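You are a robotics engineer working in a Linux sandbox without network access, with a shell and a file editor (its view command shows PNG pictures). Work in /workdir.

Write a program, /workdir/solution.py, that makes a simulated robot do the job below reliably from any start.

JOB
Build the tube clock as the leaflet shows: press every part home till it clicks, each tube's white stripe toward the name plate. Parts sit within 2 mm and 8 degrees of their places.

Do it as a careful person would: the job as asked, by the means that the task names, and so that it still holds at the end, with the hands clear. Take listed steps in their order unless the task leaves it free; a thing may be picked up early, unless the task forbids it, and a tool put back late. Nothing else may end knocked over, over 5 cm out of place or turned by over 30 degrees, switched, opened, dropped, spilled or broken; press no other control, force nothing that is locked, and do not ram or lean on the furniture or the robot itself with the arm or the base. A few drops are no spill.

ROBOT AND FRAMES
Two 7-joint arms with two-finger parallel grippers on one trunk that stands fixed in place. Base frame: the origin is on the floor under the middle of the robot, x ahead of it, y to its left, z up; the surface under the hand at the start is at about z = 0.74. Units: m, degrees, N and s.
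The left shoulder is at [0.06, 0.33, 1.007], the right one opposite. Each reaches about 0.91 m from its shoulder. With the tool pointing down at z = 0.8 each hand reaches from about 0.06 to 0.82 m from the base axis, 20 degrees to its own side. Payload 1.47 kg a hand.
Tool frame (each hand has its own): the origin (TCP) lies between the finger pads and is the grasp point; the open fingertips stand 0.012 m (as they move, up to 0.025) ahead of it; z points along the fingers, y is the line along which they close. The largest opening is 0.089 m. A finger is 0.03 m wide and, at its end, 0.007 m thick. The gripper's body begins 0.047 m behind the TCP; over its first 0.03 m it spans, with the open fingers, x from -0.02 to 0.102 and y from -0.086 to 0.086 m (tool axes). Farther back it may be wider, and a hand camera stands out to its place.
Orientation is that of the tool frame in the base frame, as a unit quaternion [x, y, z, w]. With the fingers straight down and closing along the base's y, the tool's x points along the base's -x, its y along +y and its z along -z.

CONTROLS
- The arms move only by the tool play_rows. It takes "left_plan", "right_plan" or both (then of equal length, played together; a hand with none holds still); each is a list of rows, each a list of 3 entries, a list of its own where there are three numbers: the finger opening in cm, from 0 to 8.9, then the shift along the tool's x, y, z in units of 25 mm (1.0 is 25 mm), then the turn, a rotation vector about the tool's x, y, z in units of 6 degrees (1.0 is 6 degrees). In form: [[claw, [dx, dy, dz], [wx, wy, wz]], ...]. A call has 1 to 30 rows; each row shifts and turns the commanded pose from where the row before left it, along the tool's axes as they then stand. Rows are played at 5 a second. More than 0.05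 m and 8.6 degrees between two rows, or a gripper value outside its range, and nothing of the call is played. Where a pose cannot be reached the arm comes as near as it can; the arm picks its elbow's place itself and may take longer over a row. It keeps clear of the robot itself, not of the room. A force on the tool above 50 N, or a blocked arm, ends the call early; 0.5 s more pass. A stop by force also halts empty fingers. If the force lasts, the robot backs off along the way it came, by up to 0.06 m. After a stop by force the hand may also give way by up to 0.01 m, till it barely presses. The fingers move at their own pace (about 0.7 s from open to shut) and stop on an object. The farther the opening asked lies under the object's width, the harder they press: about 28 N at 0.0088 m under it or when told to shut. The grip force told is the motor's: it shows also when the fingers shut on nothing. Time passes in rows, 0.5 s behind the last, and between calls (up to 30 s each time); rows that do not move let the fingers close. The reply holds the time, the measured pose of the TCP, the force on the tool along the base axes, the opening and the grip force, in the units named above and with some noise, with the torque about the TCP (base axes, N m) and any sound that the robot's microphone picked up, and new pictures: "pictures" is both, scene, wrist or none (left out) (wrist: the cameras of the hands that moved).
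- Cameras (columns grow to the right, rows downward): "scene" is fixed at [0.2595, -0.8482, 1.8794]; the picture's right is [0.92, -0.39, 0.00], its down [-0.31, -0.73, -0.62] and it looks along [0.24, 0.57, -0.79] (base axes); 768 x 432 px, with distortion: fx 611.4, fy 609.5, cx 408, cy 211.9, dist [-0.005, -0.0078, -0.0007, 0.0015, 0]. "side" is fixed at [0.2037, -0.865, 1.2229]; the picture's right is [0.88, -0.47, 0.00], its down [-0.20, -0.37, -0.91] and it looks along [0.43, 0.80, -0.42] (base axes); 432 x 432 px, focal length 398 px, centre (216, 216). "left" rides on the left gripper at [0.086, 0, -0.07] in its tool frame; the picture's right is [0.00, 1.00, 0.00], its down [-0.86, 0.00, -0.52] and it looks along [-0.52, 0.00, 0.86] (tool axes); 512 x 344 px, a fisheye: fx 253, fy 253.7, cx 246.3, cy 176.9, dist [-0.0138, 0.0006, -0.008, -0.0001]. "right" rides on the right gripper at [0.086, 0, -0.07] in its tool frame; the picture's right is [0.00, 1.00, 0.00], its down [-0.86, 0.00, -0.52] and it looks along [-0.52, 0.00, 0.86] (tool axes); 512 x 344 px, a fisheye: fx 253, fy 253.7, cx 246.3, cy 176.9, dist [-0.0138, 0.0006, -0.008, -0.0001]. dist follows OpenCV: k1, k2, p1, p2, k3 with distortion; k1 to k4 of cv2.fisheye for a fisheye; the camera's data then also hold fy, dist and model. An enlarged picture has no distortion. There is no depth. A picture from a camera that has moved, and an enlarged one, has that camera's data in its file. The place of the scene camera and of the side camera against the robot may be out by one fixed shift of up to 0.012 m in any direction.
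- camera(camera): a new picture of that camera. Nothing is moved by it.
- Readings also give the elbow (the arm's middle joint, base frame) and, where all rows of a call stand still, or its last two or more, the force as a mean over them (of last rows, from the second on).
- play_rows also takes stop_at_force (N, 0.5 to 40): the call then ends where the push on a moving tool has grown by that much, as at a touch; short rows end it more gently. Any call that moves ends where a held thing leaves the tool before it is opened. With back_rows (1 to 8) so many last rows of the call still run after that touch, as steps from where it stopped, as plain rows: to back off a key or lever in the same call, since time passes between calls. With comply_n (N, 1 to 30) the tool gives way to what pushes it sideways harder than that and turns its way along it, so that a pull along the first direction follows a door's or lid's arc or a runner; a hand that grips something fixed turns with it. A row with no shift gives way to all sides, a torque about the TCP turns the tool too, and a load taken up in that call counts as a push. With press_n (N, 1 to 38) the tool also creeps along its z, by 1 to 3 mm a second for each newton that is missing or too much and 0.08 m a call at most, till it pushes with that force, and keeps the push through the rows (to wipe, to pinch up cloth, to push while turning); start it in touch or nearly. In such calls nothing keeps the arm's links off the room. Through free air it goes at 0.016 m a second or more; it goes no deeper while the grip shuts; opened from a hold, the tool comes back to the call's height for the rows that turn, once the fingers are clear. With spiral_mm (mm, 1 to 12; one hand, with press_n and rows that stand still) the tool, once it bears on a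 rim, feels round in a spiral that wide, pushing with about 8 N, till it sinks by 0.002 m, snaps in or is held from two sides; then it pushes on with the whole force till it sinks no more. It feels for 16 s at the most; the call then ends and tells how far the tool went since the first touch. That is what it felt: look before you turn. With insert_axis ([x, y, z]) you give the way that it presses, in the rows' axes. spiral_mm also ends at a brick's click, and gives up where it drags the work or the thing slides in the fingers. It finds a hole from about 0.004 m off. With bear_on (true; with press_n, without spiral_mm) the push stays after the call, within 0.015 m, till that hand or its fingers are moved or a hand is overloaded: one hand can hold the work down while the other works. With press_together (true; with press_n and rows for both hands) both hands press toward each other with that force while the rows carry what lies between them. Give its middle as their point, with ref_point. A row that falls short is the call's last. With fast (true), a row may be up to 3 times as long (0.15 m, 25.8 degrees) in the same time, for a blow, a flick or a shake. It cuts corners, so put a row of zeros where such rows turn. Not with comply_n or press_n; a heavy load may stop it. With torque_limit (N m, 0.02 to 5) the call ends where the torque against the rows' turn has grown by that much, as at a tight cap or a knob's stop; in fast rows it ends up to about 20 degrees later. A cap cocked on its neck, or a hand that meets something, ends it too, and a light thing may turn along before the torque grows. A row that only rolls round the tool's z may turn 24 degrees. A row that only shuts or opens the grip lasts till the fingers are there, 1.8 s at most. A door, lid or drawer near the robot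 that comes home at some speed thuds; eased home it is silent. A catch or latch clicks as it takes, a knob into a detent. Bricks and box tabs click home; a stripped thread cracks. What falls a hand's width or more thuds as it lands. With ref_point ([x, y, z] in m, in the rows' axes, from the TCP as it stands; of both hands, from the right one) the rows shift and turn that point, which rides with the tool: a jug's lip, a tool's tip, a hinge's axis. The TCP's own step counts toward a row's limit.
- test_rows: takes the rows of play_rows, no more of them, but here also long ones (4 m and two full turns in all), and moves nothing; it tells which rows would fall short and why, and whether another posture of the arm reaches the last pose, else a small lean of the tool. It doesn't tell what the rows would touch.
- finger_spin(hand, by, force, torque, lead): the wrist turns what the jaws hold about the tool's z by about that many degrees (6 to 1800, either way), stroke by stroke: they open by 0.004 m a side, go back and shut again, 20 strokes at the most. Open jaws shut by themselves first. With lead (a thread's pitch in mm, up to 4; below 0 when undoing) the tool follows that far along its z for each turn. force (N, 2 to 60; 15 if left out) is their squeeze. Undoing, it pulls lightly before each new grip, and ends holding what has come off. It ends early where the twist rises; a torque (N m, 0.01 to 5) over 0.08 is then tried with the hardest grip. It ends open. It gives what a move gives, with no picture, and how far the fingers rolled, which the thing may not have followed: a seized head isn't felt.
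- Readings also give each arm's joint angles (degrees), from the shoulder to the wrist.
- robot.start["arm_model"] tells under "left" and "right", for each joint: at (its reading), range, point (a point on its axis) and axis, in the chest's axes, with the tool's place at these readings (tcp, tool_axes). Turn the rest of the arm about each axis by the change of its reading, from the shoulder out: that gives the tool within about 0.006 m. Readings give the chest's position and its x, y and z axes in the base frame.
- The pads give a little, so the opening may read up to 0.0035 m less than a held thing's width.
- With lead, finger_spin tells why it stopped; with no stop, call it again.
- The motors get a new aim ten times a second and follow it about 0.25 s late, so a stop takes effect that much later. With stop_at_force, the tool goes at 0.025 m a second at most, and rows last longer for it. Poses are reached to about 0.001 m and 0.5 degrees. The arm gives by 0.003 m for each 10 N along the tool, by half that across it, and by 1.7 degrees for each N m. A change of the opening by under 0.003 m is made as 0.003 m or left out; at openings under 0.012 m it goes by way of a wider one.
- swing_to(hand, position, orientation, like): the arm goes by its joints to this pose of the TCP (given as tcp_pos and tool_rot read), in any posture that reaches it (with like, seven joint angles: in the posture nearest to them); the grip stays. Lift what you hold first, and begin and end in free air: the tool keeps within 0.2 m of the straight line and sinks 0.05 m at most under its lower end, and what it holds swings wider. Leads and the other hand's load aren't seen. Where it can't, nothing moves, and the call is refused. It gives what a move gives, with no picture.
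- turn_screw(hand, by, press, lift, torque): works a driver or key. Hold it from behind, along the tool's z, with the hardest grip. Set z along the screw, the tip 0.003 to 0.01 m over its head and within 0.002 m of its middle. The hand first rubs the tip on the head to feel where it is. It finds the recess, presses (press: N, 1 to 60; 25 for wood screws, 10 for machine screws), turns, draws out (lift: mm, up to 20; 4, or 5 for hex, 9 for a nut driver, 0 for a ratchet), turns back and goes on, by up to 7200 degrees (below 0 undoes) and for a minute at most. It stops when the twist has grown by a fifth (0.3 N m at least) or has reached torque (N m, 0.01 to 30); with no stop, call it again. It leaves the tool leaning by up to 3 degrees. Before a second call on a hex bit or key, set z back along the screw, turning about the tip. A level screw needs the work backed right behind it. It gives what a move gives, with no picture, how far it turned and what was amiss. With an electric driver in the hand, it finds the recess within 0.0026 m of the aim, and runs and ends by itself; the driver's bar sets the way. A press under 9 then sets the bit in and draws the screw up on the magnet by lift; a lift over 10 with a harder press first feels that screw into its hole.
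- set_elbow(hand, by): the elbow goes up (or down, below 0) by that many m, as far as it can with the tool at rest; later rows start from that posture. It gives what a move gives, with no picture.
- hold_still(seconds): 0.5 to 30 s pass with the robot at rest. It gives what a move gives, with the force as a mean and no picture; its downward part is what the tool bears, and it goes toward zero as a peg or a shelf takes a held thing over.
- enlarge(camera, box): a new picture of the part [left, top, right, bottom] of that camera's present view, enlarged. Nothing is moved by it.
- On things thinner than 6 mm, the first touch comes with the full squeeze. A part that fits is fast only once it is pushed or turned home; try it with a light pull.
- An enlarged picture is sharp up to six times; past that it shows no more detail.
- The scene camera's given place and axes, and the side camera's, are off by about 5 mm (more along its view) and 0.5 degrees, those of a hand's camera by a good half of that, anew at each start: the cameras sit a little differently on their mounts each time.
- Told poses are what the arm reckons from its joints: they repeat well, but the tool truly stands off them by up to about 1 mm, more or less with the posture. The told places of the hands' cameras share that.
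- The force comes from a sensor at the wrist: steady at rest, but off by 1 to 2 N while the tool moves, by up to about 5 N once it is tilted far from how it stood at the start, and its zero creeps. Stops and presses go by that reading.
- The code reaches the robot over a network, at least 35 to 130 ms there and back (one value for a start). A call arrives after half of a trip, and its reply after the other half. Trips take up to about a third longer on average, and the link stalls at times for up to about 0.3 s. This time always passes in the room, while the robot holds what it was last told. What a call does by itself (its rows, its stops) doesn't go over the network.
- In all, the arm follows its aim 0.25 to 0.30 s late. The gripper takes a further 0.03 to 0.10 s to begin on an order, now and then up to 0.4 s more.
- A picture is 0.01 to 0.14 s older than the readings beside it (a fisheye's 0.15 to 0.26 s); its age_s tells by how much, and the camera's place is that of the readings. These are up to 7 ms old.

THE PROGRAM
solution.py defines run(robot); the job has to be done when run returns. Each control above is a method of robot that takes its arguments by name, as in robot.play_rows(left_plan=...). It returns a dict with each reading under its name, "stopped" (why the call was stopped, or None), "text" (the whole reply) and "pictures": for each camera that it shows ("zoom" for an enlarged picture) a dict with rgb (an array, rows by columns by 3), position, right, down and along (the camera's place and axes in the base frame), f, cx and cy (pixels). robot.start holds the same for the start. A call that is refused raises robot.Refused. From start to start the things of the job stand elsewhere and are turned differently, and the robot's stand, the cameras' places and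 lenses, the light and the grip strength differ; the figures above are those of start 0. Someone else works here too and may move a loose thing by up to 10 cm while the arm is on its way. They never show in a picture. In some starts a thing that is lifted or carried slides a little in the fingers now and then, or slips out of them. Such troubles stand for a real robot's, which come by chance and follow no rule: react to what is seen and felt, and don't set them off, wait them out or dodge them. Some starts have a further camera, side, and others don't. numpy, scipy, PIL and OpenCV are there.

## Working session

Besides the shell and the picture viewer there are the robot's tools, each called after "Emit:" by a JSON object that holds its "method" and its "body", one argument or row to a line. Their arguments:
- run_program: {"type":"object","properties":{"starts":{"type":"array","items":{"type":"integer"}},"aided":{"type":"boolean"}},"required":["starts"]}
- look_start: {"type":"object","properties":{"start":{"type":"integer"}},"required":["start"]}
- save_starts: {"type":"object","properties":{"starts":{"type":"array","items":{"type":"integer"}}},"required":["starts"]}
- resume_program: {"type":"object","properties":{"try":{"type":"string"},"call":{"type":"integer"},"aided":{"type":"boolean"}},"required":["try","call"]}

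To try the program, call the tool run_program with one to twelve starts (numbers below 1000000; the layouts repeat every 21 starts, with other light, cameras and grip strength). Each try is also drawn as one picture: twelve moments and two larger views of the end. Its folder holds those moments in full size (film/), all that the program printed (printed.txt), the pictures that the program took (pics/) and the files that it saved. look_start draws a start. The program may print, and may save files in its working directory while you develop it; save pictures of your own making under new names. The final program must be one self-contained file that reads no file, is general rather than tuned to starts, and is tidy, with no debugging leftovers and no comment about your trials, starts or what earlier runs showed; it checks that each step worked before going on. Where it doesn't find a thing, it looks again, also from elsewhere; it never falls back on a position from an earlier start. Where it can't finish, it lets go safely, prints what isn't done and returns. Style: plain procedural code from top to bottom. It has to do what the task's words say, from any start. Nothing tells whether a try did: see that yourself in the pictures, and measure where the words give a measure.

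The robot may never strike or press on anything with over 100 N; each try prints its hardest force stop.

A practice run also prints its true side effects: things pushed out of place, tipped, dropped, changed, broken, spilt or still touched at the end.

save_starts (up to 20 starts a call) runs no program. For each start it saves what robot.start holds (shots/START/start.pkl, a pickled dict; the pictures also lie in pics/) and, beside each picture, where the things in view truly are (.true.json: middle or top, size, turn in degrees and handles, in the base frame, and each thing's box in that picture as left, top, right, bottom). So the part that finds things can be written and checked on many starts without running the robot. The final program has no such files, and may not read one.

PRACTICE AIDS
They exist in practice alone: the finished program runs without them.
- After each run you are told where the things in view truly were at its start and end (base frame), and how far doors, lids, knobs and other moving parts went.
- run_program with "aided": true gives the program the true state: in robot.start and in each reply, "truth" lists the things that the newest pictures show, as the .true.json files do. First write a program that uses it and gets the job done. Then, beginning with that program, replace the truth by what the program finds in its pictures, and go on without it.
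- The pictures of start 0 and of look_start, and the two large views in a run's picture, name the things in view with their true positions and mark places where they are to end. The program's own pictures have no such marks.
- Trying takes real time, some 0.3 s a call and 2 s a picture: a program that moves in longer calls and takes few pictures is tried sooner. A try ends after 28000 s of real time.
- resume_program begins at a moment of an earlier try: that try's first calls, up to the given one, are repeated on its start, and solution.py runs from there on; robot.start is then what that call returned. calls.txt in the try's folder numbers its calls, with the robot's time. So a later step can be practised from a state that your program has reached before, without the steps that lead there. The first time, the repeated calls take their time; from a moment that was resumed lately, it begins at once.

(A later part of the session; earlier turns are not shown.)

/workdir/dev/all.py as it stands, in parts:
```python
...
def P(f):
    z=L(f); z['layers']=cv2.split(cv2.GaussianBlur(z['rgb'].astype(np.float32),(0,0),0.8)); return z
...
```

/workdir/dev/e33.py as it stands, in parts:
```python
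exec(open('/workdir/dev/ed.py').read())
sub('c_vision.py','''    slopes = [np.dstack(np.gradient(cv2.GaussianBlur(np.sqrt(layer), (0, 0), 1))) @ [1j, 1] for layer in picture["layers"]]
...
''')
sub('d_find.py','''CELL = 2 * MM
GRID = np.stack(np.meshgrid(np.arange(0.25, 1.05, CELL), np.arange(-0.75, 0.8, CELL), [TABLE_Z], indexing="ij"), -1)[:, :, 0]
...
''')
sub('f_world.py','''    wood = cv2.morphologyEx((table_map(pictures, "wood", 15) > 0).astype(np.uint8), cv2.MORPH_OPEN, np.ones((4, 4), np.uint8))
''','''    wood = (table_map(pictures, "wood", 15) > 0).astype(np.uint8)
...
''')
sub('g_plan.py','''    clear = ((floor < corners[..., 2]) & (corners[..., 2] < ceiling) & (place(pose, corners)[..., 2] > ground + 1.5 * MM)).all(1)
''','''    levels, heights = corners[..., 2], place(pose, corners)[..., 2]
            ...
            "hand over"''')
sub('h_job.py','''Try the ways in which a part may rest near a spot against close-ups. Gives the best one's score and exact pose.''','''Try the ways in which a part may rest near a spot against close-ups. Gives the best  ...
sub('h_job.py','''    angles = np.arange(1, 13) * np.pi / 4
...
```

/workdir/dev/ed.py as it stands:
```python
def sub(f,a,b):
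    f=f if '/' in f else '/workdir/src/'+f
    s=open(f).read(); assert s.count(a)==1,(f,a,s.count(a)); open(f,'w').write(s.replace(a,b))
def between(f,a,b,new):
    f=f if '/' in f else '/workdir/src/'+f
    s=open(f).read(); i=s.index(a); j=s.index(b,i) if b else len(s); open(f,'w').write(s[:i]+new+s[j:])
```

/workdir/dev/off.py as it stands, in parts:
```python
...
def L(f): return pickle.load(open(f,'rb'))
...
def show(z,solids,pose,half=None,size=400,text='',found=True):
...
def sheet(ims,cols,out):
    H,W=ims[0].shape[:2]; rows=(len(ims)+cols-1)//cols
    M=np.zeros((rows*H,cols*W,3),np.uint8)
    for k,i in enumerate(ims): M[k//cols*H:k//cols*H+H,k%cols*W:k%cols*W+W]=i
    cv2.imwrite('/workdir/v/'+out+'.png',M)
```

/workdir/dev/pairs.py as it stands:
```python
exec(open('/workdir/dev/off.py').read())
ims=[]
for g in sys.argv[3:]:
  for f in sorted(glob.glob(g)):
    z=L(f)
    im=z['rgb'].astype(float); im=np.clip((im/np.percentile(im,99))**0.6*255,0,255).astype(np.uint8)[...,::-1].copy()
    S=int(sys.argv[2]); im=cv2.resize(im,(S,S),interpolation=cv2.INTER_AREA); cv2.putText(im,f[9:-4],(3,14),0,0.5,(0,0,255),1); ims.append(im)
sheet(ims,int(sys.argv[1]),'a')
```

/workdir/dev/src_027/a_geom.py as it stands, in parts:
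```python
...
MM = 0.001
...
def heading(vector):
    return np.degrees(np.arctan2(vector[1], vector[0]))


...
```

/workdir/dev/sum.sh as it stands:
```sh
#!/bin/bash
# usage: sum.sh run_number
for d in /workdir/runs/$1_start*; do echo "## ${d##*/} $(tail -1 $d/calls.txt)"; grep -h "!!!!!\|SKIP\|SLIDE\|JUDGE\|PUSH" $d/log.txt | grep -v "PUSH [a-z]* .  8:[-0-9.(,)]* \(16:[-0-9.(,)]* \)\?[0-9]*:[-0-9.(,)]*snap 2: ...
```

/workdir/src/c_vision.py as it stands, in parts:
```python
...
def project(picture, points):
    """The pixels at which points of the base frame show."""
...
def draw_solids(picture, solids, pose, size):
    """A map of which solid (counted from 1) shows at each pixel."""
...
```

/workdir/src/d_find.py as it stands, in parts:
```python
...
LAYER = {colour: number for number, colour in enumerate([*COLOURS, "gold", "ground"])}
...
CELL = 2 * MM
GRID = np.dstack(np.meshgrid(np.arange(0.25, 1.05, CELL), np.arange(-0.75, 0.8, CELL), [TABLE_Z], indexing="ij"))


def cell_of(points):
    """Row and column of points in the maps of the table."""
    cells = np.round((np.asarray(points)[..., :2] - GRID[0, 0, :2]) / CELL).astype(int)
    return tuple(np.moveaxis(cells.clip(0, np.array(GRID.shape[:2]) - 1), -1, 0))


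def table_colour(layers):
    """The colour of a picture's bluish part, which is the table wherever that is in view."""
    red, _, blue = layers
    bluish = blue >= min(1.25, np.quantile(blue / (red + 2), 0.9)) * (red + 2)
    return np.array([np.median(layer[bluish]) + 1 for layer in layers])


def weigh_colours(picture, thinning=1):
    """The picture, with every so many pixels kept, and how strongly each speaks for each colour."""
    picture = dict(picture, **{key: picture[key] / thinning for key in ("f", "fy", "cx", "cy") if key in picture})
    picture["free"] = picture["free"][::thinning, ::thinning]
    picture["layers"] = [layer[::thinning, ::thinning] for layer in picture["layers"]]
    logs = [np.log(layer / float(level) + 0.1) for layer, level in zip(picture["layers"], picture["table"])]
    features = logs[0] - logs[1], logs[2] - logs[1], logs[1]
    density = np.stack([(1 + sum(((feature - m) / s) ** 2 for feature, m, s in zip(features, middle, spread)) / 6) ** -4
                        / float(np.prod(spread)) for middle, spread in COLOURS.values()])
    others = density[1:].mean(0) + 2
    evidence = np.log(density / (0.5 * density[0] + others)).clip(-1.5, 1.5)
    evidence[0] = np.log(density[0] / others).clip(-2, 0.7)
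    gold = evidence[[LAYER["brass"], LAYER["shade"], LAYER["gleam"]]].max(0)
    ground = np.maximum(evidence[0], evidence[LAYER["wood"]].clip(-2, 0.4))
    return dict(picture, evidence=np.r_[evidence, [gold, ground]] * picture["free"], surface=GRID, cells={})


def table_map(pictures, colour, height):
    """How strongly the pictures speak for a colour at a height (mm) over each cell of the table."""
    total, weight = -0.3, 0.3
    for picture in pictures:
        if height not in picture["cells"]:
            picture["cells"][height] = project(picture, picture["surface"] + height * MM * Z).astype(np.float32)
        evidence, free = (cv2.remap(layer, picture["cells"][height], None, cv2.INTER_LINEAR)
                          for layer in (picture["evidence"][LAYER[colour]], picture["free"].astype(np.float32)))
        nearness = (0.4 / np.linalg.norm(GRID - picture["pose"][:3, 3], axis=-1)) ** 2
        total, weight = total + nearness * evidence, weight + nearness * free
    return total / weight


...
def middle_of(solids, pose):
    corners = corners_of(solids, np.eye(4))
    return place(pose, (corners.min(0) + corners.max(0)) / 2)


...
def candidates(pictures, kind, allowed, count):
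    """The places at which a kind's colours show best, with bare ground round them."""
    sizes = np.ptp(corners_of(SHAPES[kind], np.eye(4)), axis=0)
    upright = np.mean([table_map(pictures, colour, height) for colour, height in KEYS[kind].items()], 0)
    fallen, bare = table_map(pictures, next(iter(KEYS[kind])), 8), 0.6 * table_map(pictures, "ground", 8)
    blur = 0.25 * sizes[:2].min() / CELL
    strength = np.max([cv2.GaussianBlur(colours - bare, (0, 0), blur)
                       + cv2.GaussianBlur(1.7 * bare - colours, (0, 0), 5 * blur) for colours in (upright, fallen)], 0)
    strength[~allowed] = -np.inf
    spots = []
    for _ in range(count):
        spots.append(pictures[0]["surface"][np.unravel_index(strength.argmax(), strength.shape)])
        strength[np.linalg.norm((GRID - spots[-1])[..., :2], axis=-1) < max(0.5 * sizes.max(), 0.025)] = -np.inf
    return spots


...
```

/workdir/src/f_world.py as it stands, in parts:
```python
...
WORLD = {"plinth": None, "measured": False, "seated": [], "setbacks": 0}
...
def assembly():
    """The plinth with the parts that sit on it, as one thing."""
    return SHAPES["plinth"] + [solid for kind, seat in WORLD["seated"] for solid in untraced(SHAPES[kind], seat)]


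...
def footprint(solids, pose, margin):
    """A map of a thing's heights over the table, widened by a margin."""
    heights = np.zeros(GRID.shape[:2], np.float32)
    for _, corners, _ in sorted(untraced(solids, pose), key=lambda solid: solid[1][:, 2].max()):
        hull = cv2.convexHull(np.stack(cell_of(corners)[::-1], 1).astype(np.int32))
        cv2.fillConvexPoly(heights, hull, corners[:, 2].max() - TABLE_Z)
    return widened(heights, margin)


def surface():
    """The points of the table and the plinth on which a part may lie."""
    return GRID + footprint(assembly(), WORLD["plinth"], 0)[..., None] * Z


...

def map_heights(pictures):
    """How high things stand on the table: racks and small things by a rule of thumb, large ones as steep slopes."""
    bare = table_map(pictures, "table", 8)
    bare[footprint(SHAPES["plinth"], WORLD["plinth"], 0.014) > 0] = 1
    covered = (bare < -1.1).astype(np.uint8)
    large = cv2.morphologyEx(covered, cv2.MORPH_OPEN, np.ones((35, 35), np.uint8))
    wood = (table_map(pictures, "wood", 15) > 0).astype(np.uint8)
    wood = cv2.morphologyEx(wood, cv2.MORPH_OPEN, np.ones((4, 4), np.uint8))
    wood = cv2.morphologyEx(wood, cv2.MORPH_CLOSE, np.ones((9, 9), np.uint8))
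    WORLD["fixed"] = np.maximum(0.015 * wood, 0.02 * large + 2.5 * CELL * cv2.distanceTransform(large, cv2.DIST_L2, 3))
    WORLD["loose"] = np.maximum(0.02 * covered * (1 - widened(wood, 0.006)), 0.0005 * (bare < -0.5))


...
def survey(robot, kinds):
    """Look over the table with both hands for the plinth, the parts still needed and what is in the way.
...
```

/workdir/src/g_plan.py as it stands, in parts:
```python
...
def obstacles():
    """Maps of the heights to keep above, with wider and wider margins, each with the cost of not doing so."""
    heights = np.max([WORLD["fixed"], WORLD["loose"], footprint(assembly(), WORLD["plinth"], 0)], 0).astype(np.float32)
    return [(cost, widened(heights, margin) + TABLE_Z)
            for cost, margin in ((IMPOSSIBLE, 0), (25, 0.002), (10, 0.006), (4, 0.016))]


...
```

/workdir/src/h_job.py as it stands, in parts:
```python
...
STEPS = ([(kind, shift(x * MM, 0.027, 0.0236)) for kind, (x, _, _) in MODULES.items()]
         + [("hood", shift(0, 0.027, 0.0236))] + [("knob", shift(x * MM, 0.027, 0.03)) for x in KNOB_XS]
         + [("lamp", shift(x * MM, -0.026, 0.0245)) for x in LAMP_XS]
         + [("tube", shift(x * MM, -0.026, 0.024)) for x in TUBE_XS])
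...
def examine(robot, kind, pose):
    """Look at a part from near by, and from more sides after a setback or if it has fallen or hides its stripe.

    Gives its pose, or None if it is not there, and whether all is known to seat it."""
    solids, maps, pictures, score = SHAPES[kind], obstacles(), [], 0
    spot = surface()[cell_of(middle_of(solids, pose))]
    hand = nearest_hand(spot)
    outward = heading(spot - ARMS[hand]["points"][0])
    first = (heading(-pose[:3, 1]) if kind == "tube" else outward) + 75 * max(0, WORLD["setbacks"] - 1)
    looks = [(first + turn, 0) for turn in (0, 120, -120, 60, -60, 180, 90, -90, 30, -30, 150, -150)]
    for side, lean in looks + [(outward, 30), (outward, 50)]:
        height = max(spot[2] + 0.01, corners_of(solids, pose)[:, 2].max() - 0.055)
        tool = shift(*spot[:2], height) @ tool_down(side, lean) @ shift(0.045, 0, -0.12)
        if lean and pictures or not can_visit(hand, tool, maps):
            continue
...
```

```bash
cd /workdir; ls runs/028_start47 | head -40; cat runs/028_start47/printed.txt; tail -8 runs/028_start47/calls.txt | cut -c1-250; cut -c1-200 runs/028_start47/log.txt | tail -12; dev/sum.sh 028 170 | grep -v SLIDE
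```

```text
001_wide.pkl
002_wide.pkl
003_wide.pkl
004_wide.pkl
005_wide.pkl
006_wide.pkl
007_wide.pkl
008_wide.pkl
009_calibr_.pkl
010_calibr_.pkl
011_calibr_.pkl
012_calibr_.pkl
013_calibr_.pkl
014_calibr_.pkl
calls.txt
film
film.png
log.txt
pics
printed.txt
solution.py
51 67.2 s play_rows
52 68.3 s hold_still
53 68.3 s enlarge
54 69.6 s play_rows
55 72.7 s swing_to
56 73.7 s play_rows
57 75.0 s hold_still
58 75.1 s enlarge
  75.0   match 1.02 #14 [493.45  44.49 740.  ] yaw -170 tilt 0
  75.0   match 1.14 #14 [496.78  40.32 740.  ] yaw -170 tilt 0
  75.0   match 1.17 #14 [496.78  46.99 740.  ] yaw -170 tilt 0
  75.0   fit 0.89 #14 [-0.28 -0.82 -0.   -0.   -0.   -0.28] [ 0.95 -0.25 -2.81 -0.06 -0.1  -0.06]
  75.0   fit 0.74 #14 [ 0.   -0.01  0.    0.   -0.    0.01] [ 0.29 -0.05 -0.02 -0.01 -0.07 -0.03]
  75.0  search timer 0.26(0.535,0.356) -0.37(0.544,0.279) -0.43(0.388,-0.124) -0.85(0.773,0.322) -0.90(0.835,0.621) -1.19(0.599,0.210)
  75.0  search logic 0.46(0.551,0.268) 0.41(0.550,0.268) -0.44(0.424,0.244) -0.54(0.531,0.352) -0.71(0.391,-0.124) -0.83(0.763,0.322)
  75.0  search buzzer -0.47(0.771,0.320) -0.58(0.662,-0.308) -0.67(0.771,0.186) -0.71(0.605,0.209) -0.72(0.678,0.160) -1.19(0.532,0.349)
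  75.0  search power 0.37(0.599,0.197) 0.12(0.598,0.198) -0.52(0.762,0.191) -0.57(0.776,0.321) -0.62(0.666,0.158) -1.06(0.536,0.354)
  75.0  search hood 1.35(0.483,-0.312) 1.28(0.481,-0.315) -0.39(0.391,0.154) -0.55(0.475,0.321) -0.75(0.685,-0.231) -0.76(0.686,-0.153)
  75.0  search knob 1.05(0.670,0.162) 0.88(0.597,0.203) 0.70(0.767,0.188) 0.38(0.771,0.323) -1.01(0.539,0.359) -1.04(0.390,-0.126) -1.31(0.524,0.290)
  75.0  search lamp 0.08(0.796,-0.334) -0.33(0.671,0.060) -0.59(0.828,0.600) -0.86(0.666,-0.273 t45) -0.91(0.385,-0.118 t90) -1.05(0.524,0.374) -1.10(0.674,-0.218)
## 028_start14 775 1248.4 s camera
 200.8 PUSH timer l 8:5.8 16:5.1 w16:-0.4snap 2:-0.1
 251.7 !!!!! Setback('the logic has slid too far in the fingers to be pressed')
 405.1 PUSH logic l 8:6.2 16:5.3 w16:-0.1snap 2:0.1
 480.4 PUSH buzzer l 8:5.3 16:5.1 w16:4.8 w16:4.3 2:4.4
 505.5 PUSH buzzer l 8:5.7 16:5.6 w16:5.5 w16:3.0 20:-0.3snap 2:-0.2
 553.0 PUSH power l 8:5.8 16:5.6 w16:-0.3snap 2:-0.2
 605.1 PUSH hood r 8:0.2 20:0.0 26:-0.9snap 2:-0.8
1143.2 !!!!! Setback('no tube is where it was seen')
1248.3 JUDGE plinth moved 1 mm -1 deg; BAD-tu(-0,-2,0,0) tu(-0,-1,0,0) tu(-0,-1,0,0) tu(-0,-1,0,0) tu(0,-1,0,0) tu(0,-0,0,0)
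## 028_start16 682 1035.7 s camera
 193.2 PUSH logic l 8:5.4 16:4.9 w16:-0.2snap 2:-0.2
 246.0 PUSH buzzer r 8:6.1 16:5.3 w16:-0.5snap 2:-0.4
 294.9 PUSH power l 8:5.8 16:5.5 w16:-0.5snap 2:-0.3
 341.8 PUSH hood r 8:1.0 20:0.9 26:0.1snap 2:-0.1
 386.1 PUSH knob r 8:9.7 w9:0.7 20:-1.3snap 2:-1.3
 890.9 PUSH tube r 8:5.6 w9:0.9 20:-0.0snap 2:0.0
1035.7 JUDGE plinth moved 2 mm 0 deg; tu(-1,-0,0,-4) tu(-0,-1,0,-1) tu(-0,-0,0,-1) tu(-0,-1,0,-1) tu(0,-1,0,0) tu(-1,-1,0,-1)
## 028_start17 726 1152.3 s camera
 122.1 !!!!! Setback('the fingers did not get the timer')
 319.1 PUSH timer l 8:5.8 16:4.7 w16:-0.7snap 2:-0.6
 379.7 PUSH logic l 8:6.3 16:6.2 w16:6.1 w16:6.1 2:5.6
 400.0 PUSH logic l 8:5.6 16:4.8 w16:-0.3snap 2:-0.2
 509.7 PUSH power r 8:5.7 16:3.2 w16:-0.5snap 2:-0.4
 556.0 PUSH hood r 8:0.9 20:0.7 26:-0.5snap 2:-0.3
 654.1 PUSH knob r 8:4.2 w9:0.8 20:-3.0snap 2:-3.1
 971.8 PUSH tube r 8:-0.1snap 2:-0.1
1045.4 PUSH tube l 8:4.8 w9:1.0 20:-0.2snap 2:-0.2
1049.2 !!!!! Setback('no tube is where it was seen')
1152.3 JUDGE plinth moved 1 mm 0 deg; tu(0,-1,0,0) tu(0,-1,0,0) tu(-0,-1,0,0) tu(-0,-1,0,0) tu(-0,-1,0,0) tu(-0,-1,0,0)
## 028_start19 713 1143.3 s camera
 153.2 PUSH timer l 8:5.6 16:5.3 w16:-0.1snap 2:0.0
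 210.5 PUSH logic l 8:6.2 16:5.5 w16:-0.2snap 2:-0.0
 267.4 PUSH buzzer l 8:5.8 16:4.7 w16:-0.5snap 2:-0.5
 425.6 PUSH hood r 8:1.3 20:1.1 26:0.0snap 2:0.0
 580.5 PUSH lamp l 8:-0.4snap 2:-0.5
 867.0 PUSH tube r 8:5.2 w9:1.0 20:0.0snap 2:0.0
 940.5 PUSH tube r 8:5.6 w9:1.3 20:0.4snap 2:0.4
1018.2 !!!!! Setback('no tube is where it was seen')
1135.0 PUSH tube l 8:5.6 w9:0.4snap 2:0.1
1143.2 JUDGE plinth moved 2 mm 1 deg; BAD-bu(0,-2,0,0) BAD-kn(-0,-2,0,0) BAD-la(0,-2,-0,0) tu(-0,-1,0,0) tu(-0,-1,0,0) tu(-0,-1,0,-1) BAD-tu(-0,-2,0,-1) BAD-tu(0,-2,0,1) 
## 028_start24 640 959.0 s camera
 327.4 PUSH hood r 8:-0.2 20:-0.3 26:-1.5snap 2:-1.5
 413.0 !!!!! Setback('the knob slipped')
 609.0 PUSH lamp r 8:-0.8snap 2:-0.8
 742.3 PUSH tube l 8:4.4 w9:0.5 20:-0.4snap 2:-0.4
 958.9 JUDGE plinth moved 1 mm 0 deg; tu(1,-2,0,1) tu(1,-1,0,0) tu(1,-1,0,0) tu(0,-1,0,0) tu(0,-1,0,0) tu(1,-1,0,1)
## 028_start42 628 1030.0 s camera
 147.2 PUSH timer l 8:5.9 16:5.3 w16:-0.5snap 2:-0.4
 209.8 PUSH logic l 8:5.4 16:5.0 w16:-0.2snap 2:-0.2
 262.2 PUSH buzzer l 8:5.9 16:5.5 w16:-0.5snap 2:-0.4
 319.3 PUSH power l 8:5.2 16:5.0 w16:2.8 20:-0.3snap 2:-0.2
 370.2 PUSH hood r 8:0.6 20:0.5 26:-0.6snap 2:-0.7
 428.7 !!!!! Setback('no knob is where it was seen')
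 526.3 PUSH knob l 8:6.3 w9:0.5 20:-1.3snap 2:-1.1
 873.8 PUSH tube l 8:-0.3snap 2:-0.3
1029.8 JUDGE plinth moved 3 mm 1 deg; tu(-0,-1,0,1) tu(0,-1,0,0) tu(-0,-0,0,1) tu(-0,-0,0,0) tu(-1,-0,0,-3) tu(-0,-0,0,0)
## 028_start44 1019 1574.4 s camera
 230.9 PUSH logic l 8:5.5 16:5.1 w16:-0.0snap 2:-0.0
 382.8 PUSH power l 8:5.5 16:5.3 w16:-0.6snap 2:-0.5
 411.0 !!!!! Setback('the hood slipped')
 513.1 PUSH hood r 8:0.6 20:-1.7 26:-1.7 32:-2.0 2:-2.0
 533.9 PUSH hood r 8:2.4 20:-0.5 26:-0.7 32:-0.9 2:-0.8
 554.4 PUSH hood r 8:2.5 20:-0.9 26:-1.0 32:-1.1 2:-1.2
 558.1 !!!!! Setback('the hood did not click in')
 567.0 !!!!! in clear_hands Setback('the right arm was held up: it fell short')
 763.9 PUSH hood l 8:17.4 w9:17.1 w9:17.1 2:18.0
 784.6 PUSH hood l 8:17.9 w9:17.7 w9:18.1 2:18.5
 805.2 PUSH hood l 8:17.0 w9:16.8 w9:16.7 2:17.6
 808.8 !!!!! Setback('the hood did not click in')
1004.3 PUSH hood r 8:-0.1 20:-0.4 26:-1.1snap 2:-1.1
1105.2 PUSH knob l 8:9.7 w9:0.8 20:-0.5snap 2:-0.5
1446.8 PUSH tube r 8:-0.1snap 2:-0.1
1574.4 JUDGE plinth moved 1 mm 0 deg; tu(0,-1,0,0) tu(0,-1,0,0) tu(-0,-1,0,0) tu(0,-1,0,-3) tu(-0,-1,0,0) tu(-0,-1,0,0)
## 028_start46 697 1076.2 s camera
 140.0 PUSH timer l 8:5.7 16:4.8 w16:-0.7snap 2:-0.6
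 232.0 PUSH logic l 8:5.2 16:5.0 w16:-0.7snap 2:-0.4
 530.5 PUSH knob r 8:9.1 w9:0.7 20:-1.6snap 2:-1.7
 837.4 PUSH tube r 8:0.1snap 2:0.1
 954.3 PUSH tube r 8:0.3snap 2:0.3
1076.1 JUDGE plinth moved 1 mm 0 deg; tu(-0,-1,0,0) tu(0,-1,0,0) tu(0,-0,0,0) tu(0,-1,0,0) tu(0,-0,0,0) tu(0,-1,0,0)
## 028_start47 58 75.1 s enlarge
## 028_start50 1009 1684.7 s camera
 146.5 PUSH timer l 8:5.9 16:4.6 w16:-0.2snap 2:-0.1
 198.4 PUSH logic l 8:6.1 16:5.3 w16:-0.0snap 2:0.1
 254.4 PUSH buzzer l 8:6.2 16:5.4 w16:-0.2snap 2:-0.2
 315.6 PUSH power r 8:6.0 16:5.5 w16:0.4snap 2:0.5
 375.2 PUSH hood r 8:6.6 w9:6.0 w9:5.5 2:7.8
 397.0 PUSH hood r 8:8.8 w9:6.4 w9:6.5 2:7.6
 419.2 PUSH hood r 8:5.3 w9:4.9 w9:5.1 2:6.7
 423.0 !!!!! Setback('the hood did not click in')
 648.8 PUSH hood l 8:18.5 w9:18.3 w9:18.2 2:19.1
 670.3 PUSH hood l 8:18.5 w9:18.4 w9:18.2 2:19.1
 692.5 PUSH hood l 8:18.0 w9:17.5 w9:17.6 2:18.5
 696.3 !!!!! Setback('the hood did not click in')
 930.4 PUSH hood l 8:1.1 20:0.9 26:-0.2snap 2:-0.2
 982.1 PUSH knob l 8:8.8 w9:0.4 20:-1.3snap 2:-1.5
1029.5 PUSH knob l 8:9.2 w9:0.5 20:-1.9snap 2:-2.0
1221.6 PUSH tube l 8:5.2 w9:1.2 20:0.0snap 2:0.0
1504.9 PUSH tube l 8:5.1 w9:1.1 20:-0.1snap 2:-0.1
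1684.5 JUDGE plinth moved 1 mm 0 deg; tu(0,-1,0,0) tu(0,-1,0,0) tu(-0,-1,0,0) tu(-0,-1,0,-1) tu(-0,-1,0,0) tu(0,-0,0,0)
## 028_start52 690 1093.8 s camera
 145.8 PUSH timer l 8:5.3 16:5.3 w16:-0.8snap 2:-0.6
 203.1 PUSH logic l 8:5.9 16:5.8 w16:5.1 w16:-0.1snap 2:-0.1
 255.6 PUSH buzzer l 8:5.9 16:5.7 w16:-0.3snap 2:-0.3
 307.2 PUSH power l 8:6.0 16:5.8 w16:0.2snap 2:0.2
 358.8 PUSH hood r 8:0.2 20:-0.3 26:-1.0snap 2:-1.2
 492.9 !!!!! Setback('the knob slipped')
1093.6 JUDGE plinth moved 2 mm -1 deg; tu(-0,-0,0,0) tu(-0,-1,0,0) tu(-0,-1,0,0) tu(0,-1,0,-1) tu(-0,-0,0,0) tu(-0,-1,0,0)
## 028_start53 846 1301.9 s camera
 181.4 PUSH timer r 8:5.6 16:5.0 w16:-0.2snap 2:-0.2
 206.9 !!!!! Setback('the fingers did not get the logic')
 444.5 PUSH buzzer l 8:5.4 16:5.3 w16:-0.5snap 2:-0.3
 497.1 PUSH power l 8:5.2 16:4.8 w16:-0.3snap 2:-0.2
 542.2 PUSH hood r 8:0.5 20:0.4 26:-0.5snap 2:-0.8
 579.9 !!!!! Setback('the plinth is not where it was')
 792.8 PUSH knob r 8:3.5 w9:0.6 20:-1.2snap 2:-1.2
 957.2 PUSH tube r 8:5.4 w9:1.2 20:0.0snap 2:0.0
1016.6 PUSH tube r 8:5.1 w9:1.2 20:0.2snap 2:0.2
1295.8 PUSH tube r 8:5.4 w9:0.3snap 2:0.3
1301.8 JUDGE plinth moved 2 mm 0 deg; tu(-0,-2,0,0) tu(-1,-1,0,0) tu(-0,-1,0,3) tu(-0,-1,0,0) tu(-0,-2,0,0) tu(0,-1,0,2)
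```

```bash
cd /workdir; free -m; nproc; cat dev/all.py; ls -la --time-style=full-iso runs/028_start47 | tail -8; ls -la --time-style=full-iso runs/028_start50/001_wide.pkl runs/028_start46/log.txt runs/028_start52/001_wide.pkl; dmesg 2>/dev/null | tail -5; cat /sys/fs/cgroup/memory.max /sys/fs/cgroup/memory.events 2>/dev/null; df -h /workdir | tail -1; du -sh runs
```

```text
               total        used        free      shared  buff/cache   available
Mem:            3984         344        3365          13         512        3640
Swap:              0           0           0
2
exec(open('/workdir/dev/off.py').read())
for f in ('d_find','e_motion','f_world','g_plan','h_job'): exec(open(f'/workdir/src/{f}.py').read())
import json,re
def P(f):
    z=L(f); z['layers']=cv2.split(cv2.GaussianBlur(z['rgb'].astype(np.float32),(0,0),0.8)); return z
def truth0(n):
    T=json.load(open(glob.glob(f'/workdir/shots/{n%21}/pics/*scene*.true.json')[0]))
    return T['things'] if isinstance(T,dict) else T
-rw-r--r--  1 agent agent 1049938 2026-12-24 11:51:52.619684147 +0000 014_calibr_.pkl
-rw-r--r--  1 agent agent    1107 1970-01-01 00:00:00.000000000 +0000 calls.txt
drwxr-xr-x  2 agent agent    4096 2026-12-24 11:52:52.930697978 +0000 film
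-rw-r--r--  1 agent agent 1396981 1970-01-01 00:00:00.000000000 +0000 film.png
-rw-r--r--  1 agent agent    1819 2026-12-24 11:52:17.825535406 +0000 log.txt
drwxr-xr-x  2 agent agent    4096 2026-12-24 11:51:52.582716276 +0000 pics
-rw-r--r--  1 agent agent       0 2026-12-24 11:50:50.013163279 +0000 printed.txt
-rw-r--r--  1 agent agent   81783 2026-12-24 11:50:49.589103184 +0000 solution.py
-rw-r--r-- 1 agent agent  14237 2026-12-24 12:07:23.886658865 +0000 runs/028_start46/log.txt
-rw-r--r-- 1 agent agent 705605 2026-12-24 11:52:04.810739413 +0000 runs/028_start50/001_wide.pkl
-rw-r--r-- 1 agent agent 705605 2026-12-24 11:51:28.815362649 +0000 runs/028_start52/001_wide.pkl
/dev/vda        252G   15G   67G  18% /
13G	runs
```

```bash
cd /workdir; cat > dev/m1.py <<'E'
exec(open('/workdir/dev/all.py').read())
import resource
def rss(t): print(t,resource.getrusage(0).ru_maxrss//1024,'MB %.1fs'%time.process_time(),flush=True)
rss('base')
run=sys.argv[1]
it=iter(sorted(glob.glob(f'runs/{run}/00[1-8]_wide.pkl')))
def wide_view(robot,hand): return P(next(it))
def travel(*a): pass
def set_opening(*a): pass
def calibrate(*a): pass
_s=search
def search(p,kind,*a):
    r=_s(p,kind,*a); rss(kind+' '+' '.join('%.2f(%.3f,%.3f)'%(s,*q[:2,3]) for s,q in r[:3])); return r
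survey(None,[k for k,_ in STEPS])
E
python3 dev/m1.py 028_start47
```

```text
base 93 MB 0.6s
plinth 0.38(0.497,0.045) -0.84(0.873,-0.047) 314 MB 2.7s
timer 0.26(0.535,0.356) -0.37(0.544,0.279) -0.43(0.388,-0.124) 470 MB 4.6s
logic 0.46(0.551,0.268) 0.41(0.550,0.268) -0.44(0.424,0.244) 470 MB 6.0s
buzzer -0.47(0.771,0.320) -0.58(0.662,-0.308) -0.67(0.771,0.186) 470 MB 7.3s
power 0.37(0.599,0.197) 0.12(0.598,0.198) -0.52(0.762,0.191) 470 MB 8.8s
hood 1.35(0.483,-0.312) 1.28(0.481,-0.315) -0.39(0.391,0.154) 470 MB 9.9s
knob 1.05(0.670,0.162) 0.88(0.597,0.203) 0.70(0.767,0.188) 470 MB 10.5s
lamp 0.08(0.796,-0.334) -0.33(0.671,0.060) -0.59(0.828,0.600) 475 MB 12.3s
tube 0.96(0.390,-0.124) 0.94(0.423,0.224) 0.79(0.736,-0.172) 516 MB 13.4s
```

```bash
cd /workdir; cat > dev/e34.py <<'E'
exec(open('/workdir/dev/ed.py').read())
sub('d_find.py','''    return dict(picture, evidence=np.r_[evidence, [gold, ground]] * picture["free"], surface=GRID, cells={})
''','''    return dict(picture, evidence=(np.r_[evidence, [gold, ground]] * picture["free"]).astype(np.float16), relief=FLAT)
''')
sub('d_find.py','''indexing="ij"))
''','''indexing="ij"))
FLAT = np.zeros(GRID.shape[:2], np.float32)
''')
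between('d_find.py','''        if height not in picture["cells"]:''','''        nearness =''','''        pixels = np.array([project(picture, row + np.outer(relief + height * MM, Z))
                           for row, relief in zip(GRID, picture["relief"])], np.float32)
        evidence, free = (cv2.remap(layer.astype(np.float32), pixels, None, cv2.INTER_LINEAR)
                          for layer in (picture["evidence"][LAYER[colour]], picture["free"]))
''')
sub('d_find.py','''        spots.append(pictures[0]["surface"][np.unravel_index(strength.argmax(), strength.shape)])
''','''        cell = np.unravel_index(strength.argmax(), strength.shape)
        spots.append(GRID[cell] + pictures[0]["relief"][cell] * Z)
''')
between('f_world.py','''def surface():''','''def map_heights''','''def relief():
    """A map of the heights of the plinth and what sits on it."""
    return footprint(assembly(), WORLD["plinth"], 0)


def discount_plinth(picture):
    """Let the colours that belong on the plinth count as bare ground in a weighed picture."""
    labels = draw_solids(picture, assembly(), WORLD["plinth"], picture["free"].shape)
    rows, columns = np.nonzero(labels)
    evidence, layers = picture["evidence"], np.array([LAYER[colour] for colour, _, _ in assembly()])
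    expected = evidence[layers[labels[rows, columns] - 1], rows, columns]
    evidence[:, rows, columns] = (evidence[:, rows, columns] - 1.3 * expected.clip(0)).clip(-1.5)
    evidence[LAYER["table"], rows, columns] = evidence[LAYER["ground"], rows, columns] = expected.clip(max=0.4)
    return dict(picture, relief=relief())


''')
sub('f_world.py','''    heights = np.zeros(GRID.shape[:2], np.float32)
''','''    heights = FLAT.copy()
''')
sub('g_plan.py','''footprint(assembly(), WORLD["plinth"], 0)], 0)''','''relief()], 0)''')
sub('h_job.py','''    spot = surface()[cell_of(middle_of(solids, pose))]
''','''    cell = cell_of(middle_of(solids, pose))
    spot = GRID[cell] + relief()[cell] * Z
''')
E
python3 dev/e34.py; grep -n "surface\|cells" src/*.py | cut -c1-140; cat >> dev/all.py <<'E'
_T={}
def P(f):
    z=L(f); z['layers']=cv2.split(cv2.GaussianBlur(z['rgb'].astype(np.float32),(0,0),0.8))
    if 'table' not in z: z['table']=table_colour(z['layers'])
    return z
E
python3 dev/m1.py 028_start47
```

```text
src/d_find.py:37:    cells = np.round((np.asarray(points)[..., :2] - GRID[0, 0, :2]) / CELL).astype(int)
src/d_find.py:38:    return tuple(np.moveaxis(cells.clip(0, np.array(GRID.shape[:2]) - 1), -1, 0))
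src/g_plan.py:132:    cells = cell_of(points)
src/g_plan.py:133:    crowding = sum(cost for cost, heights in maps if (heights[cells] > points[:, 2]).any())
base 93 MB 0.5s
plinth 0.38(0.497,0.045) -0.84(0.873,-0.047) 228 MB 3.8s
timer 0.26(0.535,0.356) -0.37(0.544,0.279) -0.43(0.388,-0.124) 228 MB 6.5s
logic 0.46(0.551,0.268) 0.41(0.550,0.268) -0.44(0.424,0.244) 228 MB 8.7s
buzzer -0.47(0.771,0.320) -0.58(0.662,-0.308) -0.67(0.771,0.186) 229 MB 10.8s
power 0.37(0.599,0.197) 0.12(0.598,0.198) -0.52(0.762,0.191) 229 MB 13.1s
hood 1.35(0.483,-0.312) 1.28(0.481,-0.315) -0.39(0.391,0.154) 229 MB 14.7s
knob 1.05(0.670,0.162) 0.88(0.597,0.203) 0.70(0.767,0.188) 229 MB 16.1s
lamp 0.08(0.796,-0.334) -0.33(0.671,0.060) -0.59(0.828,0.600) 229 MB 18.4s
tube 0.96(0.390,-0.124) 0.94(0.423,0.224) 0.79(0.736,-0.172) 229 MB 20.0s
```

```bash
cd /workdir; lg(){ awk -v a=$2 -v b=$3 '$1>=a&&$1<=b' runs/$1/log.txt | grep -v search | sed -E 's/ +/ /g; s/\[ /[/g; s/([0-9]{3})\.[0-9]*( |\])/\1\2/g' | cut -c1-170; }; echo 44; lg 028_start44 385 570; echo 50; lg 028_start50 320 425; echo 53; lg 028_start53 545 580
```

```text
44
 385 ===== hood 0.0
 394 ident 1.42 #43 [484 -424 740 ] yaw 16 tilt 0
 394 PLAN hood right slant 0 w40 seat grasp [0. 0. 28.89] 0.2s
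 401 match 1.59 #44 [488 -422 740 ] yaw 16 tilt 0
 401 fit 0.96 #44 [-2.59 -0.04 -0. -0. -0. 0.01] 
 411 !!!!! Setback('the hood slipped')
 447 ===== hood 0.0
 463 ident 1.47 #54 [486 -425 740 ] yaw 16 tilt 0
 470 ident 1.33 #55 [486 -425 740 ] yaw 16 tilt 0
 470 PLAN hood right slant 0 w40 seat grasp [0. 0. 28.89] 0.2s
 479 match 1.57 #56 [480 -425 740 ] yaw 16 tilt 0
 479 fit 0.85 #56 [0.22 -1.17 -0. 0. -0. -0.06] 
 488 picked gap 40.0 [-0.6 0. 0.21]
 497 fit 0.96 #58 [0.93 0.66 -0. -0. 0. 0.04] 
 500 SLIDE hood #59 0.91 [-0.6 0.2 -1.5 -0. -0.7 0. ]
 513 PUSH hood r 8:0.6(-1.6,-0.6) 20:-1.7(-1.6,-0.1) 26:-1.7(-1.6,-0.1) 32:-2.0(-1.8,-0.0) 2:-2.0(-1.4,-0.5)
 517 fit 0.96 #60 [0.01 -0.19 -0. 0. 0. -0.01] 
 521 SLIDE hood #61 0.94 [1.3 -0.4 -3. 0. 1.5 -0.5]
 533 PUSH hood r 8:2.4(0.0,-0.5) 20:-0.5(-0.6,-0.6) 26:-0.7(-0.8,-0.5) 32:-0.9(-1.0,-0.5) 2:-0.8(1.8,-3.6)
 538 fit 0.92 #62 [0.01 0.14 -0. 0. 0. 0.09] 
 541 SLIDE hood #63 1.11 [1. -0.2 -2.2 -0. 4.2 -0.4]
 554 PUSH hood r 8:2.5(-0.3,-0.5) 20:-0.9(-0.4,-0.8) 26:-1.0(-0.6,-0.8) 32:-1.1(-0.6,-0.7) 2:-1.2(0.8,-2.5)
 558 !!!!! Setback('the hood did not click in')
 567 !!!!! in clear_hands Setback('the right arm was held up: it fell short')
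50
 326 ident 1.41 #35 [533 -379 740 ] yaw 33 tilt 0
 326 PLAN hood right slant 0 w40 seat grasp [0. 0. 28.89] 0.2s
 334 match 1.74 #36 [533 -379 740 ] yaw 33 tilt 0
 334 fit 0.88 #36 [-0.06 -0.34 0. 0. -0. 0.05] 
 343 picked gap 40.0 [-0.12 0. 0.21]
 356 fit 0.98 #38 [0.3 0.03 -0. 0. -0. -0.02] 
 361 SLIDE hood #39 1.40 [0.4 0.5 4.4 0.1 2.9 -0. ]
 375 PUSH hood r 8:6.6(-0.9,0.6) w9:6.0(-0.9,0.5) w9:5.5(-0.8,0.5) 2:7.8(-0.9,-0.3)
 379 fit 1.00 #40 [0.88 -0.55 -0. 0. -0. -0.07] 
 383 SLIDE hood #41 1.52 [-0. 1.3 5.5 0. 2.2 -0.3]
 386 stop stopped in row 4 (right hand): the force on the tool changed by as much as None z 0.7969 gap 0.0400 [0.9, 1.8, 0.8]
 397 PUSH hood r 8:8.8(-0.8,0.3) w9:6.4(-0.5,1.4) w9:6.5(-0.6,1.4) 2:7.6(-0.3,1.5)
 401 fit 0.96 #42 [0.04 -0.38 -0. 0. -0. -0.14] 
 405 SLIDE hood #43 1.46 [-0.1 0.8 4.2 0. 3.2 -0.2]
 419 PUSH hood r 8:5.3(-0.3,0.6) w9:4.9(-0.5,0.7) w9:5.1(-0.5,0.6) 2:6.7(-0.3,-0.2)
 423 !!!!! Setback('the hood did not click in')
53
 545 ===== knob -0.108
 555 ident 1.62 #63 [583 132 740 ] yaw 4 tilt 0
 555 PLAN knob left slant 5 w22 seat grasp [-9.87 2.65 28.35] 0.8s
 562 match 1.60 #64 [583 132 740 ] yaw 0 tilt 0
 562 fit 0.81 #64 [-0.12 -0.28 -0. -0. -0. 0. ] 
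 573 picked gap 22.0 [-0.66 0. -0.19]
 579 fit 0.10 #66 [-0.45 -0.17 0. 0. -0. -0.07] 
 579 match -0.46 #66 [511 -98.86 740 ] yaw 53 tilt 0
 579 fit 0.05 #66 [0.59 -0.62 0. 0. 0. 0.3 ] 
 579 !!!!! Setback('the plinth is not where it was')
```

```bash
cd /workdir; for s in 14 17 19 42; do echo "# $s"; grep "search tube\|search knob" runs/028_start$s/log.txt | cut -c1-260; grep -B4 "no tube\|no knob" runs/028_start$s/log.txt | sed -E 's/ +/ /g' | cut -c1-100; done
```

```text
# 14
  81.5  search knob 0.96(0.464,-0.348) 0.92(0.642,0.036) 0.83(0.536,0.121) 0.20(0.569,0.275) -1.10(0.740,0.171) -1.12(0.798,0.253) -1.34(0.573,0.358)
  81.5  search tube 1.05(0.727,-0.412) 1.03(0.554,-0.410) 1.02(0.666,0.368) 0.81(0.739,0.168) 0.65(0.616,0.076) 0.34(0.384,-0.194) -0.62(0.557,0.367) -0.66(0.792,0.247) -0.75(0.615,0.387) -0.89(0.566,0.264) -1.00(0.542,0.116)
 314.4  search knob 1.10(0.466,-0.344) 1.05(0.646,0.037) 0.95(0.541,0.120 t90) 0.32(0.573,0.279) 0.10(0.397,-0.061) -1.18(0.557,-0.408) -1.23(0.598,0.340)
 314.4  search tube 1.06(0.742,0.168) 1.05(0.555,-0.408) 1.03(0.728,-0.410) 0.94(0.672,0.369) 0.93(0.620,0.078) 0.69(0.386,-0.192) -0.15(0.564,-0.176 t88) -0.57(0.561,0.368) -0.74(0.620,0.394) -0.81(0.575,0.285 t88) -1.02(0.538,0.123 t88)
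1178.8  search tube 0.84(0.386,-0.190) -0.65(0.568,0.017 t88) -0.71(0.540,0.019 t88) -0.77(0.418,-0.080 t88) -0.91(0.827,0.639) -1.07(0.835,0.557 t88)
1127.5 fit 0.98 #114 [ 0.12 0.82 -0. -0. -0. -0.08] 
1131.1 hold tube #115 0.60 [-0. -0.3 0.1 -0.2 0. 0. ]
1140.3 PUSH tube l 8:1.3(-0.6,0.5) 20:0.1(-0.2,0.7)snap 2:0.1(-0.2,0.7)
1143.2 ===== tube 0.101
1143.2 !!!!! Setback('no tube is where it was seen')
# 17
  81.5  search knob 1.00(0.430,-0.182) 0.82(0.692,-0.207) 0.72(0.557,0.159) 0.58(0.517,0.097) -1.06(0.662,0.320) -1.07(0.860,0.163) -1.22(0.569,0.358)
  81.5  search tube 0.89(0.664,0.325) 0.81(0.566,0.358) 0.81(0.688,0.055) 0.79(0.480,-0.109) 0.79(0.598,-0.402) 0.60(0.498,-0.198) -0.57(0.433,0.325) -0.65(0.507,0.100) -0.65(0.851,0.170) -0.72(0.763,0.186) -1.04(0.555,0.153)
 160.2  search knob 1.09(0.432,-0.178) 0.90(0.556,0.158 t90) 0.86(0.692,-0.204) 0.60(0.518,0.099) -1.06(0.805,0.178) -1.09(0.662,0.320) -1.22(0.568,0.358)
 160.2  search tube 0.96(0.664,0.324) 0.91(0.598,-0.400) 0.90(0.690,0.056) 0.86(0.480,-0.105) 0.84(0.567,0.358) 0.65(0.502,-0.196) -0.24(0.546,-0.401 t88) -0.35(0.431,0.328 t88) -0.64(0.508,0.100) -0.65(0.786,0.171) -0.99(0.545,0.152)
1080.9  search tube 0.86(0.500,-0.196) -0.63(0.646,0.009) -0.70(0.632,0.026 t88) -0.82(0.663,-0.252) -0.99(0.822,0.581) -1.14(0.822,0.518 t88)
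1029.9 fit 0.99 #105 [-1.99 1.92 -0. 0. 0. 0.82] 
1033.4 hold tube #106 0.65 [ 0. 0. 0. 0.3 0.1 -0. ]
1045.4 PUSH tube l 8:4.8(0.4,-0.2) w9:1.0(0.2,-0.3) 20:-0.2(0.3,-0.5)snap 2:-0.2(0.4,-0.5)
1049.2 ===== tube 0.101
1049.2 !!!!! Setback('no tube is where it was seen')
# 19
  82.8  search knob 1.03(0.422,-0.228) 0.86(0.790,-0.346) 0.72(0.601,0.210) 0.52(0.446,0.093) -1.12(0.706,0.032) -1.15(0.499,-0.488) -1.21(0.792,0.262)
  82.8  search tube 0.98(0.704,0.034) 0.98(0.662,-0.146) 0.82(0.901,-0.343) 0.82(0.494,-0.272) 0.81(0.494,-0.484) 0.78(0.606,0.258) -0.61(0.760,0.232) -0.62(0.726,-0.150) -0.72(0.748,0.056) -0.79(0.611,0.205) -0.90(0.437,0.084)
1052.5  search tube 0.89(0.608,0.258) -0.69(0.508,-0.087 t88) -0.73(0.498,-0.191 t88) -0.94(0.824,0.571) -1.06(0.821,0.558) -1.11(0.831,0.508 t88)
1000.6 fit 0.98 #100 [ 0.1 0.36 -0. -0. -0. -0.07] 
1005.1 hold tube #101 0.57 [-0.2 0.3 0.3 -0.1 0.3 0. ]
1015.3 PUSH tube r 8:1.5(-0.4,-0.3) 20:0.2(-0.1,-0.2)snap 2:0.2(-0.1,-0.3)
1018.2 ===== tube 0.101
1018.2 !!!!! Setback('no tube is where it was seen')
# 42
  82.8  search knob 0.96(0.574,0.027) 0.84(0.805,0.216) 0.84(0.568,0.214) 0.33(0.643,0.058) -1.00(0.489,0.329) -1.13(0.727,-0.156) -1.34(0.593,0.323)
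  82.8  search tube 0.88(0.751,-0.268) 0.81(0.745,0.194) 0.80(0.605,-0.226) 0.80(0.725,-0.154) 0.71(0.779,-0.326) 0.62(0.598,0.158) -0.40(0.488,-0.346) -0.53(0.574,0.335) -0.67(0.651,0.061) -0.76(0.488,0.345) -1.00(0.577,0.235)
 466.3  search knob 0.97(0.806,0.216) -1.07(0.582,-0.250) -1.10(0.750,0.198) -1.12(0.727,-0.157) -1.18(0.596,0.160) -1.22(0.755,-0.275)
 466.3  search tube 0.98(0.748,0.192) 0.96(0.726,-0.156) 0.85(0.604,-0.228) 0.84(0.601,0.158) 0.81(0.778,-0.328) 0.73(0.751,-0.270) -0.42(0.400,-0.112) -0.71(0.698,-0.498) -0.76(0.756,0.017) -0.81(0.798,0.208) -0.88(0.507,-0.166)
 413.2 fit 1.00 #43 [ 0.98 1.78 -0. 0. -0. 0.03] 
 416.7 hold knob #44 1.15 [ 0.1 0.1 -0.5 0. 0. 0.1]
 425.7 PUSH knob r 8:0.8(-0.9,-0.4) 20:-2.5(-1.5,-0.6)snap 2:-2.5(-1.4,-0.7)
 428.7 ===== knob 0.108
 428.7 !!!!! Setback('no knob is where it was seen')
```

```bash
cd /workdir; python3 dev/pairs.py 4 390 'runs/028_start44/05[789]_*.pkl' 'runs/028_start44/063_*.pkl' 'runs/028_start50/03[789]_*.pkl' 'runs/028_start53/066_*.pkl'
```

```text
(no output)
```

View /workdir/v/a.png

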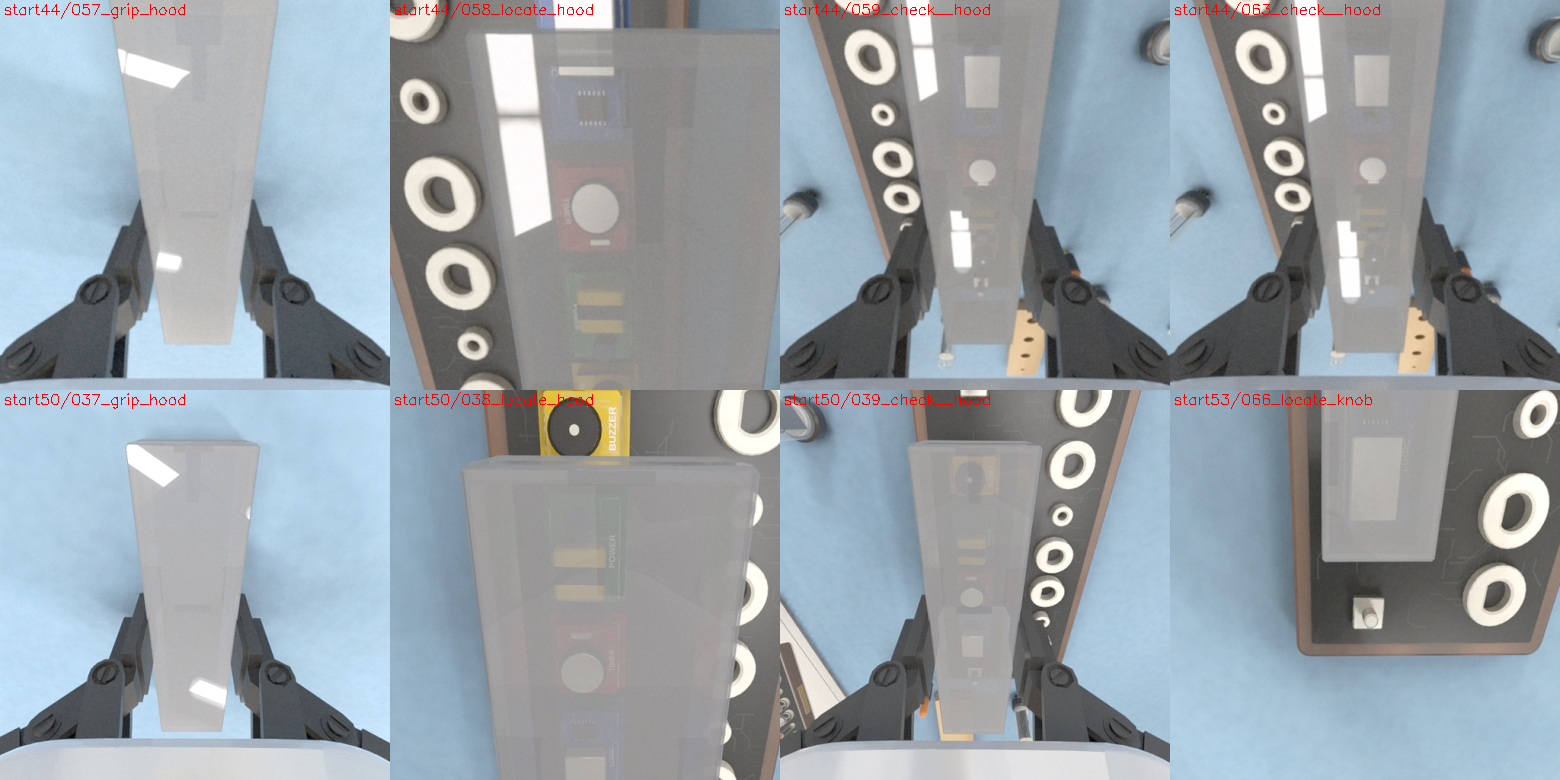

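```bash
cd /workdir; cat > dev/y2.py <<'E'
exec(open('/workdir/dev/all.py').read())
z=P('runs/028_start53/066_locate_knob.pkl'); WORLD['plinth']=z['plinth']; WORLD['seated']=z['seated']
print(z['plinth'][:3,3],heading(z['plinth'][:3,0]),z['tool'][:3,3],z['pose'][:3,3],z.get('age_s'),z['f'],z['cx'],z['cy'],z['rgb'].shape)
ims=[show(z,assembly(),z['plinth'],size=500)]
f=dict(z,rgb=np.dstack([z['free']*200+20]*3).astype(np.uint8)); ims.append(cv2.resize(f['rgb'],(500,500)))
sheet(ims,2,'a')
print(np.array(z['position']),np.array(z['along']),z['pose'][:3,2])
E
python3 dev/y2.py; grep -n "^\(3[0-9][0-9]\) " runs/028_start53/calls.txt | awk '$2>565&&$2<582' | cut -c1-150; grep "fit" runs/028_start53/log.txt | awk '$1>500&&$1<800' | cut -c1-120
```

```text
[ 0.53 -0.08  0.74] 54.45257275559402 [ 0.4  -0.17  0.89] [ 0.45 -0.1   0.95] 0.182 536.4 202.0 498.0 (512, 512, 3)
[ 0.46 -0.1   0.95] [-0.34 -0.48 -0.81] [-0.34 -0.48 -0.81]
365:365 566.4 s play_rows
366:366 569.5 s play_rows
367:367 570.6 s play_rows
368:368 571.7 s hold_still
369:369 571.8 s enlarge
370:370 573.4 s play_rows
371:371 578.8 s play_rows
372:372 579.9 s hold_still
373:373 580.0 s enlarge
374:374 580.9 s play_rows
 515.7   fit 0.96 #59 [ 1.92 -0.04  0.   -0.   -0.   -0.15] 
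 528.5   fit 1.00 #61 [ 1.72  0.26 -0.    0.   -0.    0.64] 
 562.9   fit 0.81 #64 [-0.12 -0.28 -0.   -0.   -0.    0.  ] 
 579.9   fit 0.10 #66 [-0.45 -0.17  0.    0.   -0.   -0.07] 
 579.9   fit 0.05 #66 [ 0.59 -0.62  0.    0.    0.    0.3 ] 
 652.6   fit 0.97 #78 [ 0.12 -0.47  0.   -0.   -0.   -0.33] [ 0.1  -0.35 -0.2  -0.07 -0.31  0.36]
 652.6   fit 0.97 #78 [-0.03  0.02 -0.    0.    0.   -0.17] [ 0.2   0.23  0.04  0.06 -0.09  0.14]
 675.4   fit 0.99 #81 [ 0.15 -0.91  0.    0.    0.   -0.01] [-0.28  0.07  0.1  -0.02 -0.03 -0.11]
 675.4   fit 0.99 #81 [-0.   -0.    0.    0.    0.    0.02] [-0.02 -0.03 -0.01 -0.01  0.01 -0.02]
 708.2   fit 0.66 #84 [ 0.18  0.36  0.   -0.    0.   -0.  ] 
 727.8   fit 0.98 #86 [-0.28 -0.48 -0.    0.   -0.    0.09] 
 762.9   fit 1.00 #89 [-0.16 -0.64 -0.    0.    0.    0.  ] 
 777.7   fit 1.00 #91 [ 1.6   1.51 -0.    0.    0.   -0.08] <string>:18: RuntimeWarning: divide by zero encountered in scalar divide
<string>:18: RuntimeWarning: invalid value encountered in multiply
<string>:18: RuntimeWarning: invalid value encountered in cast
```

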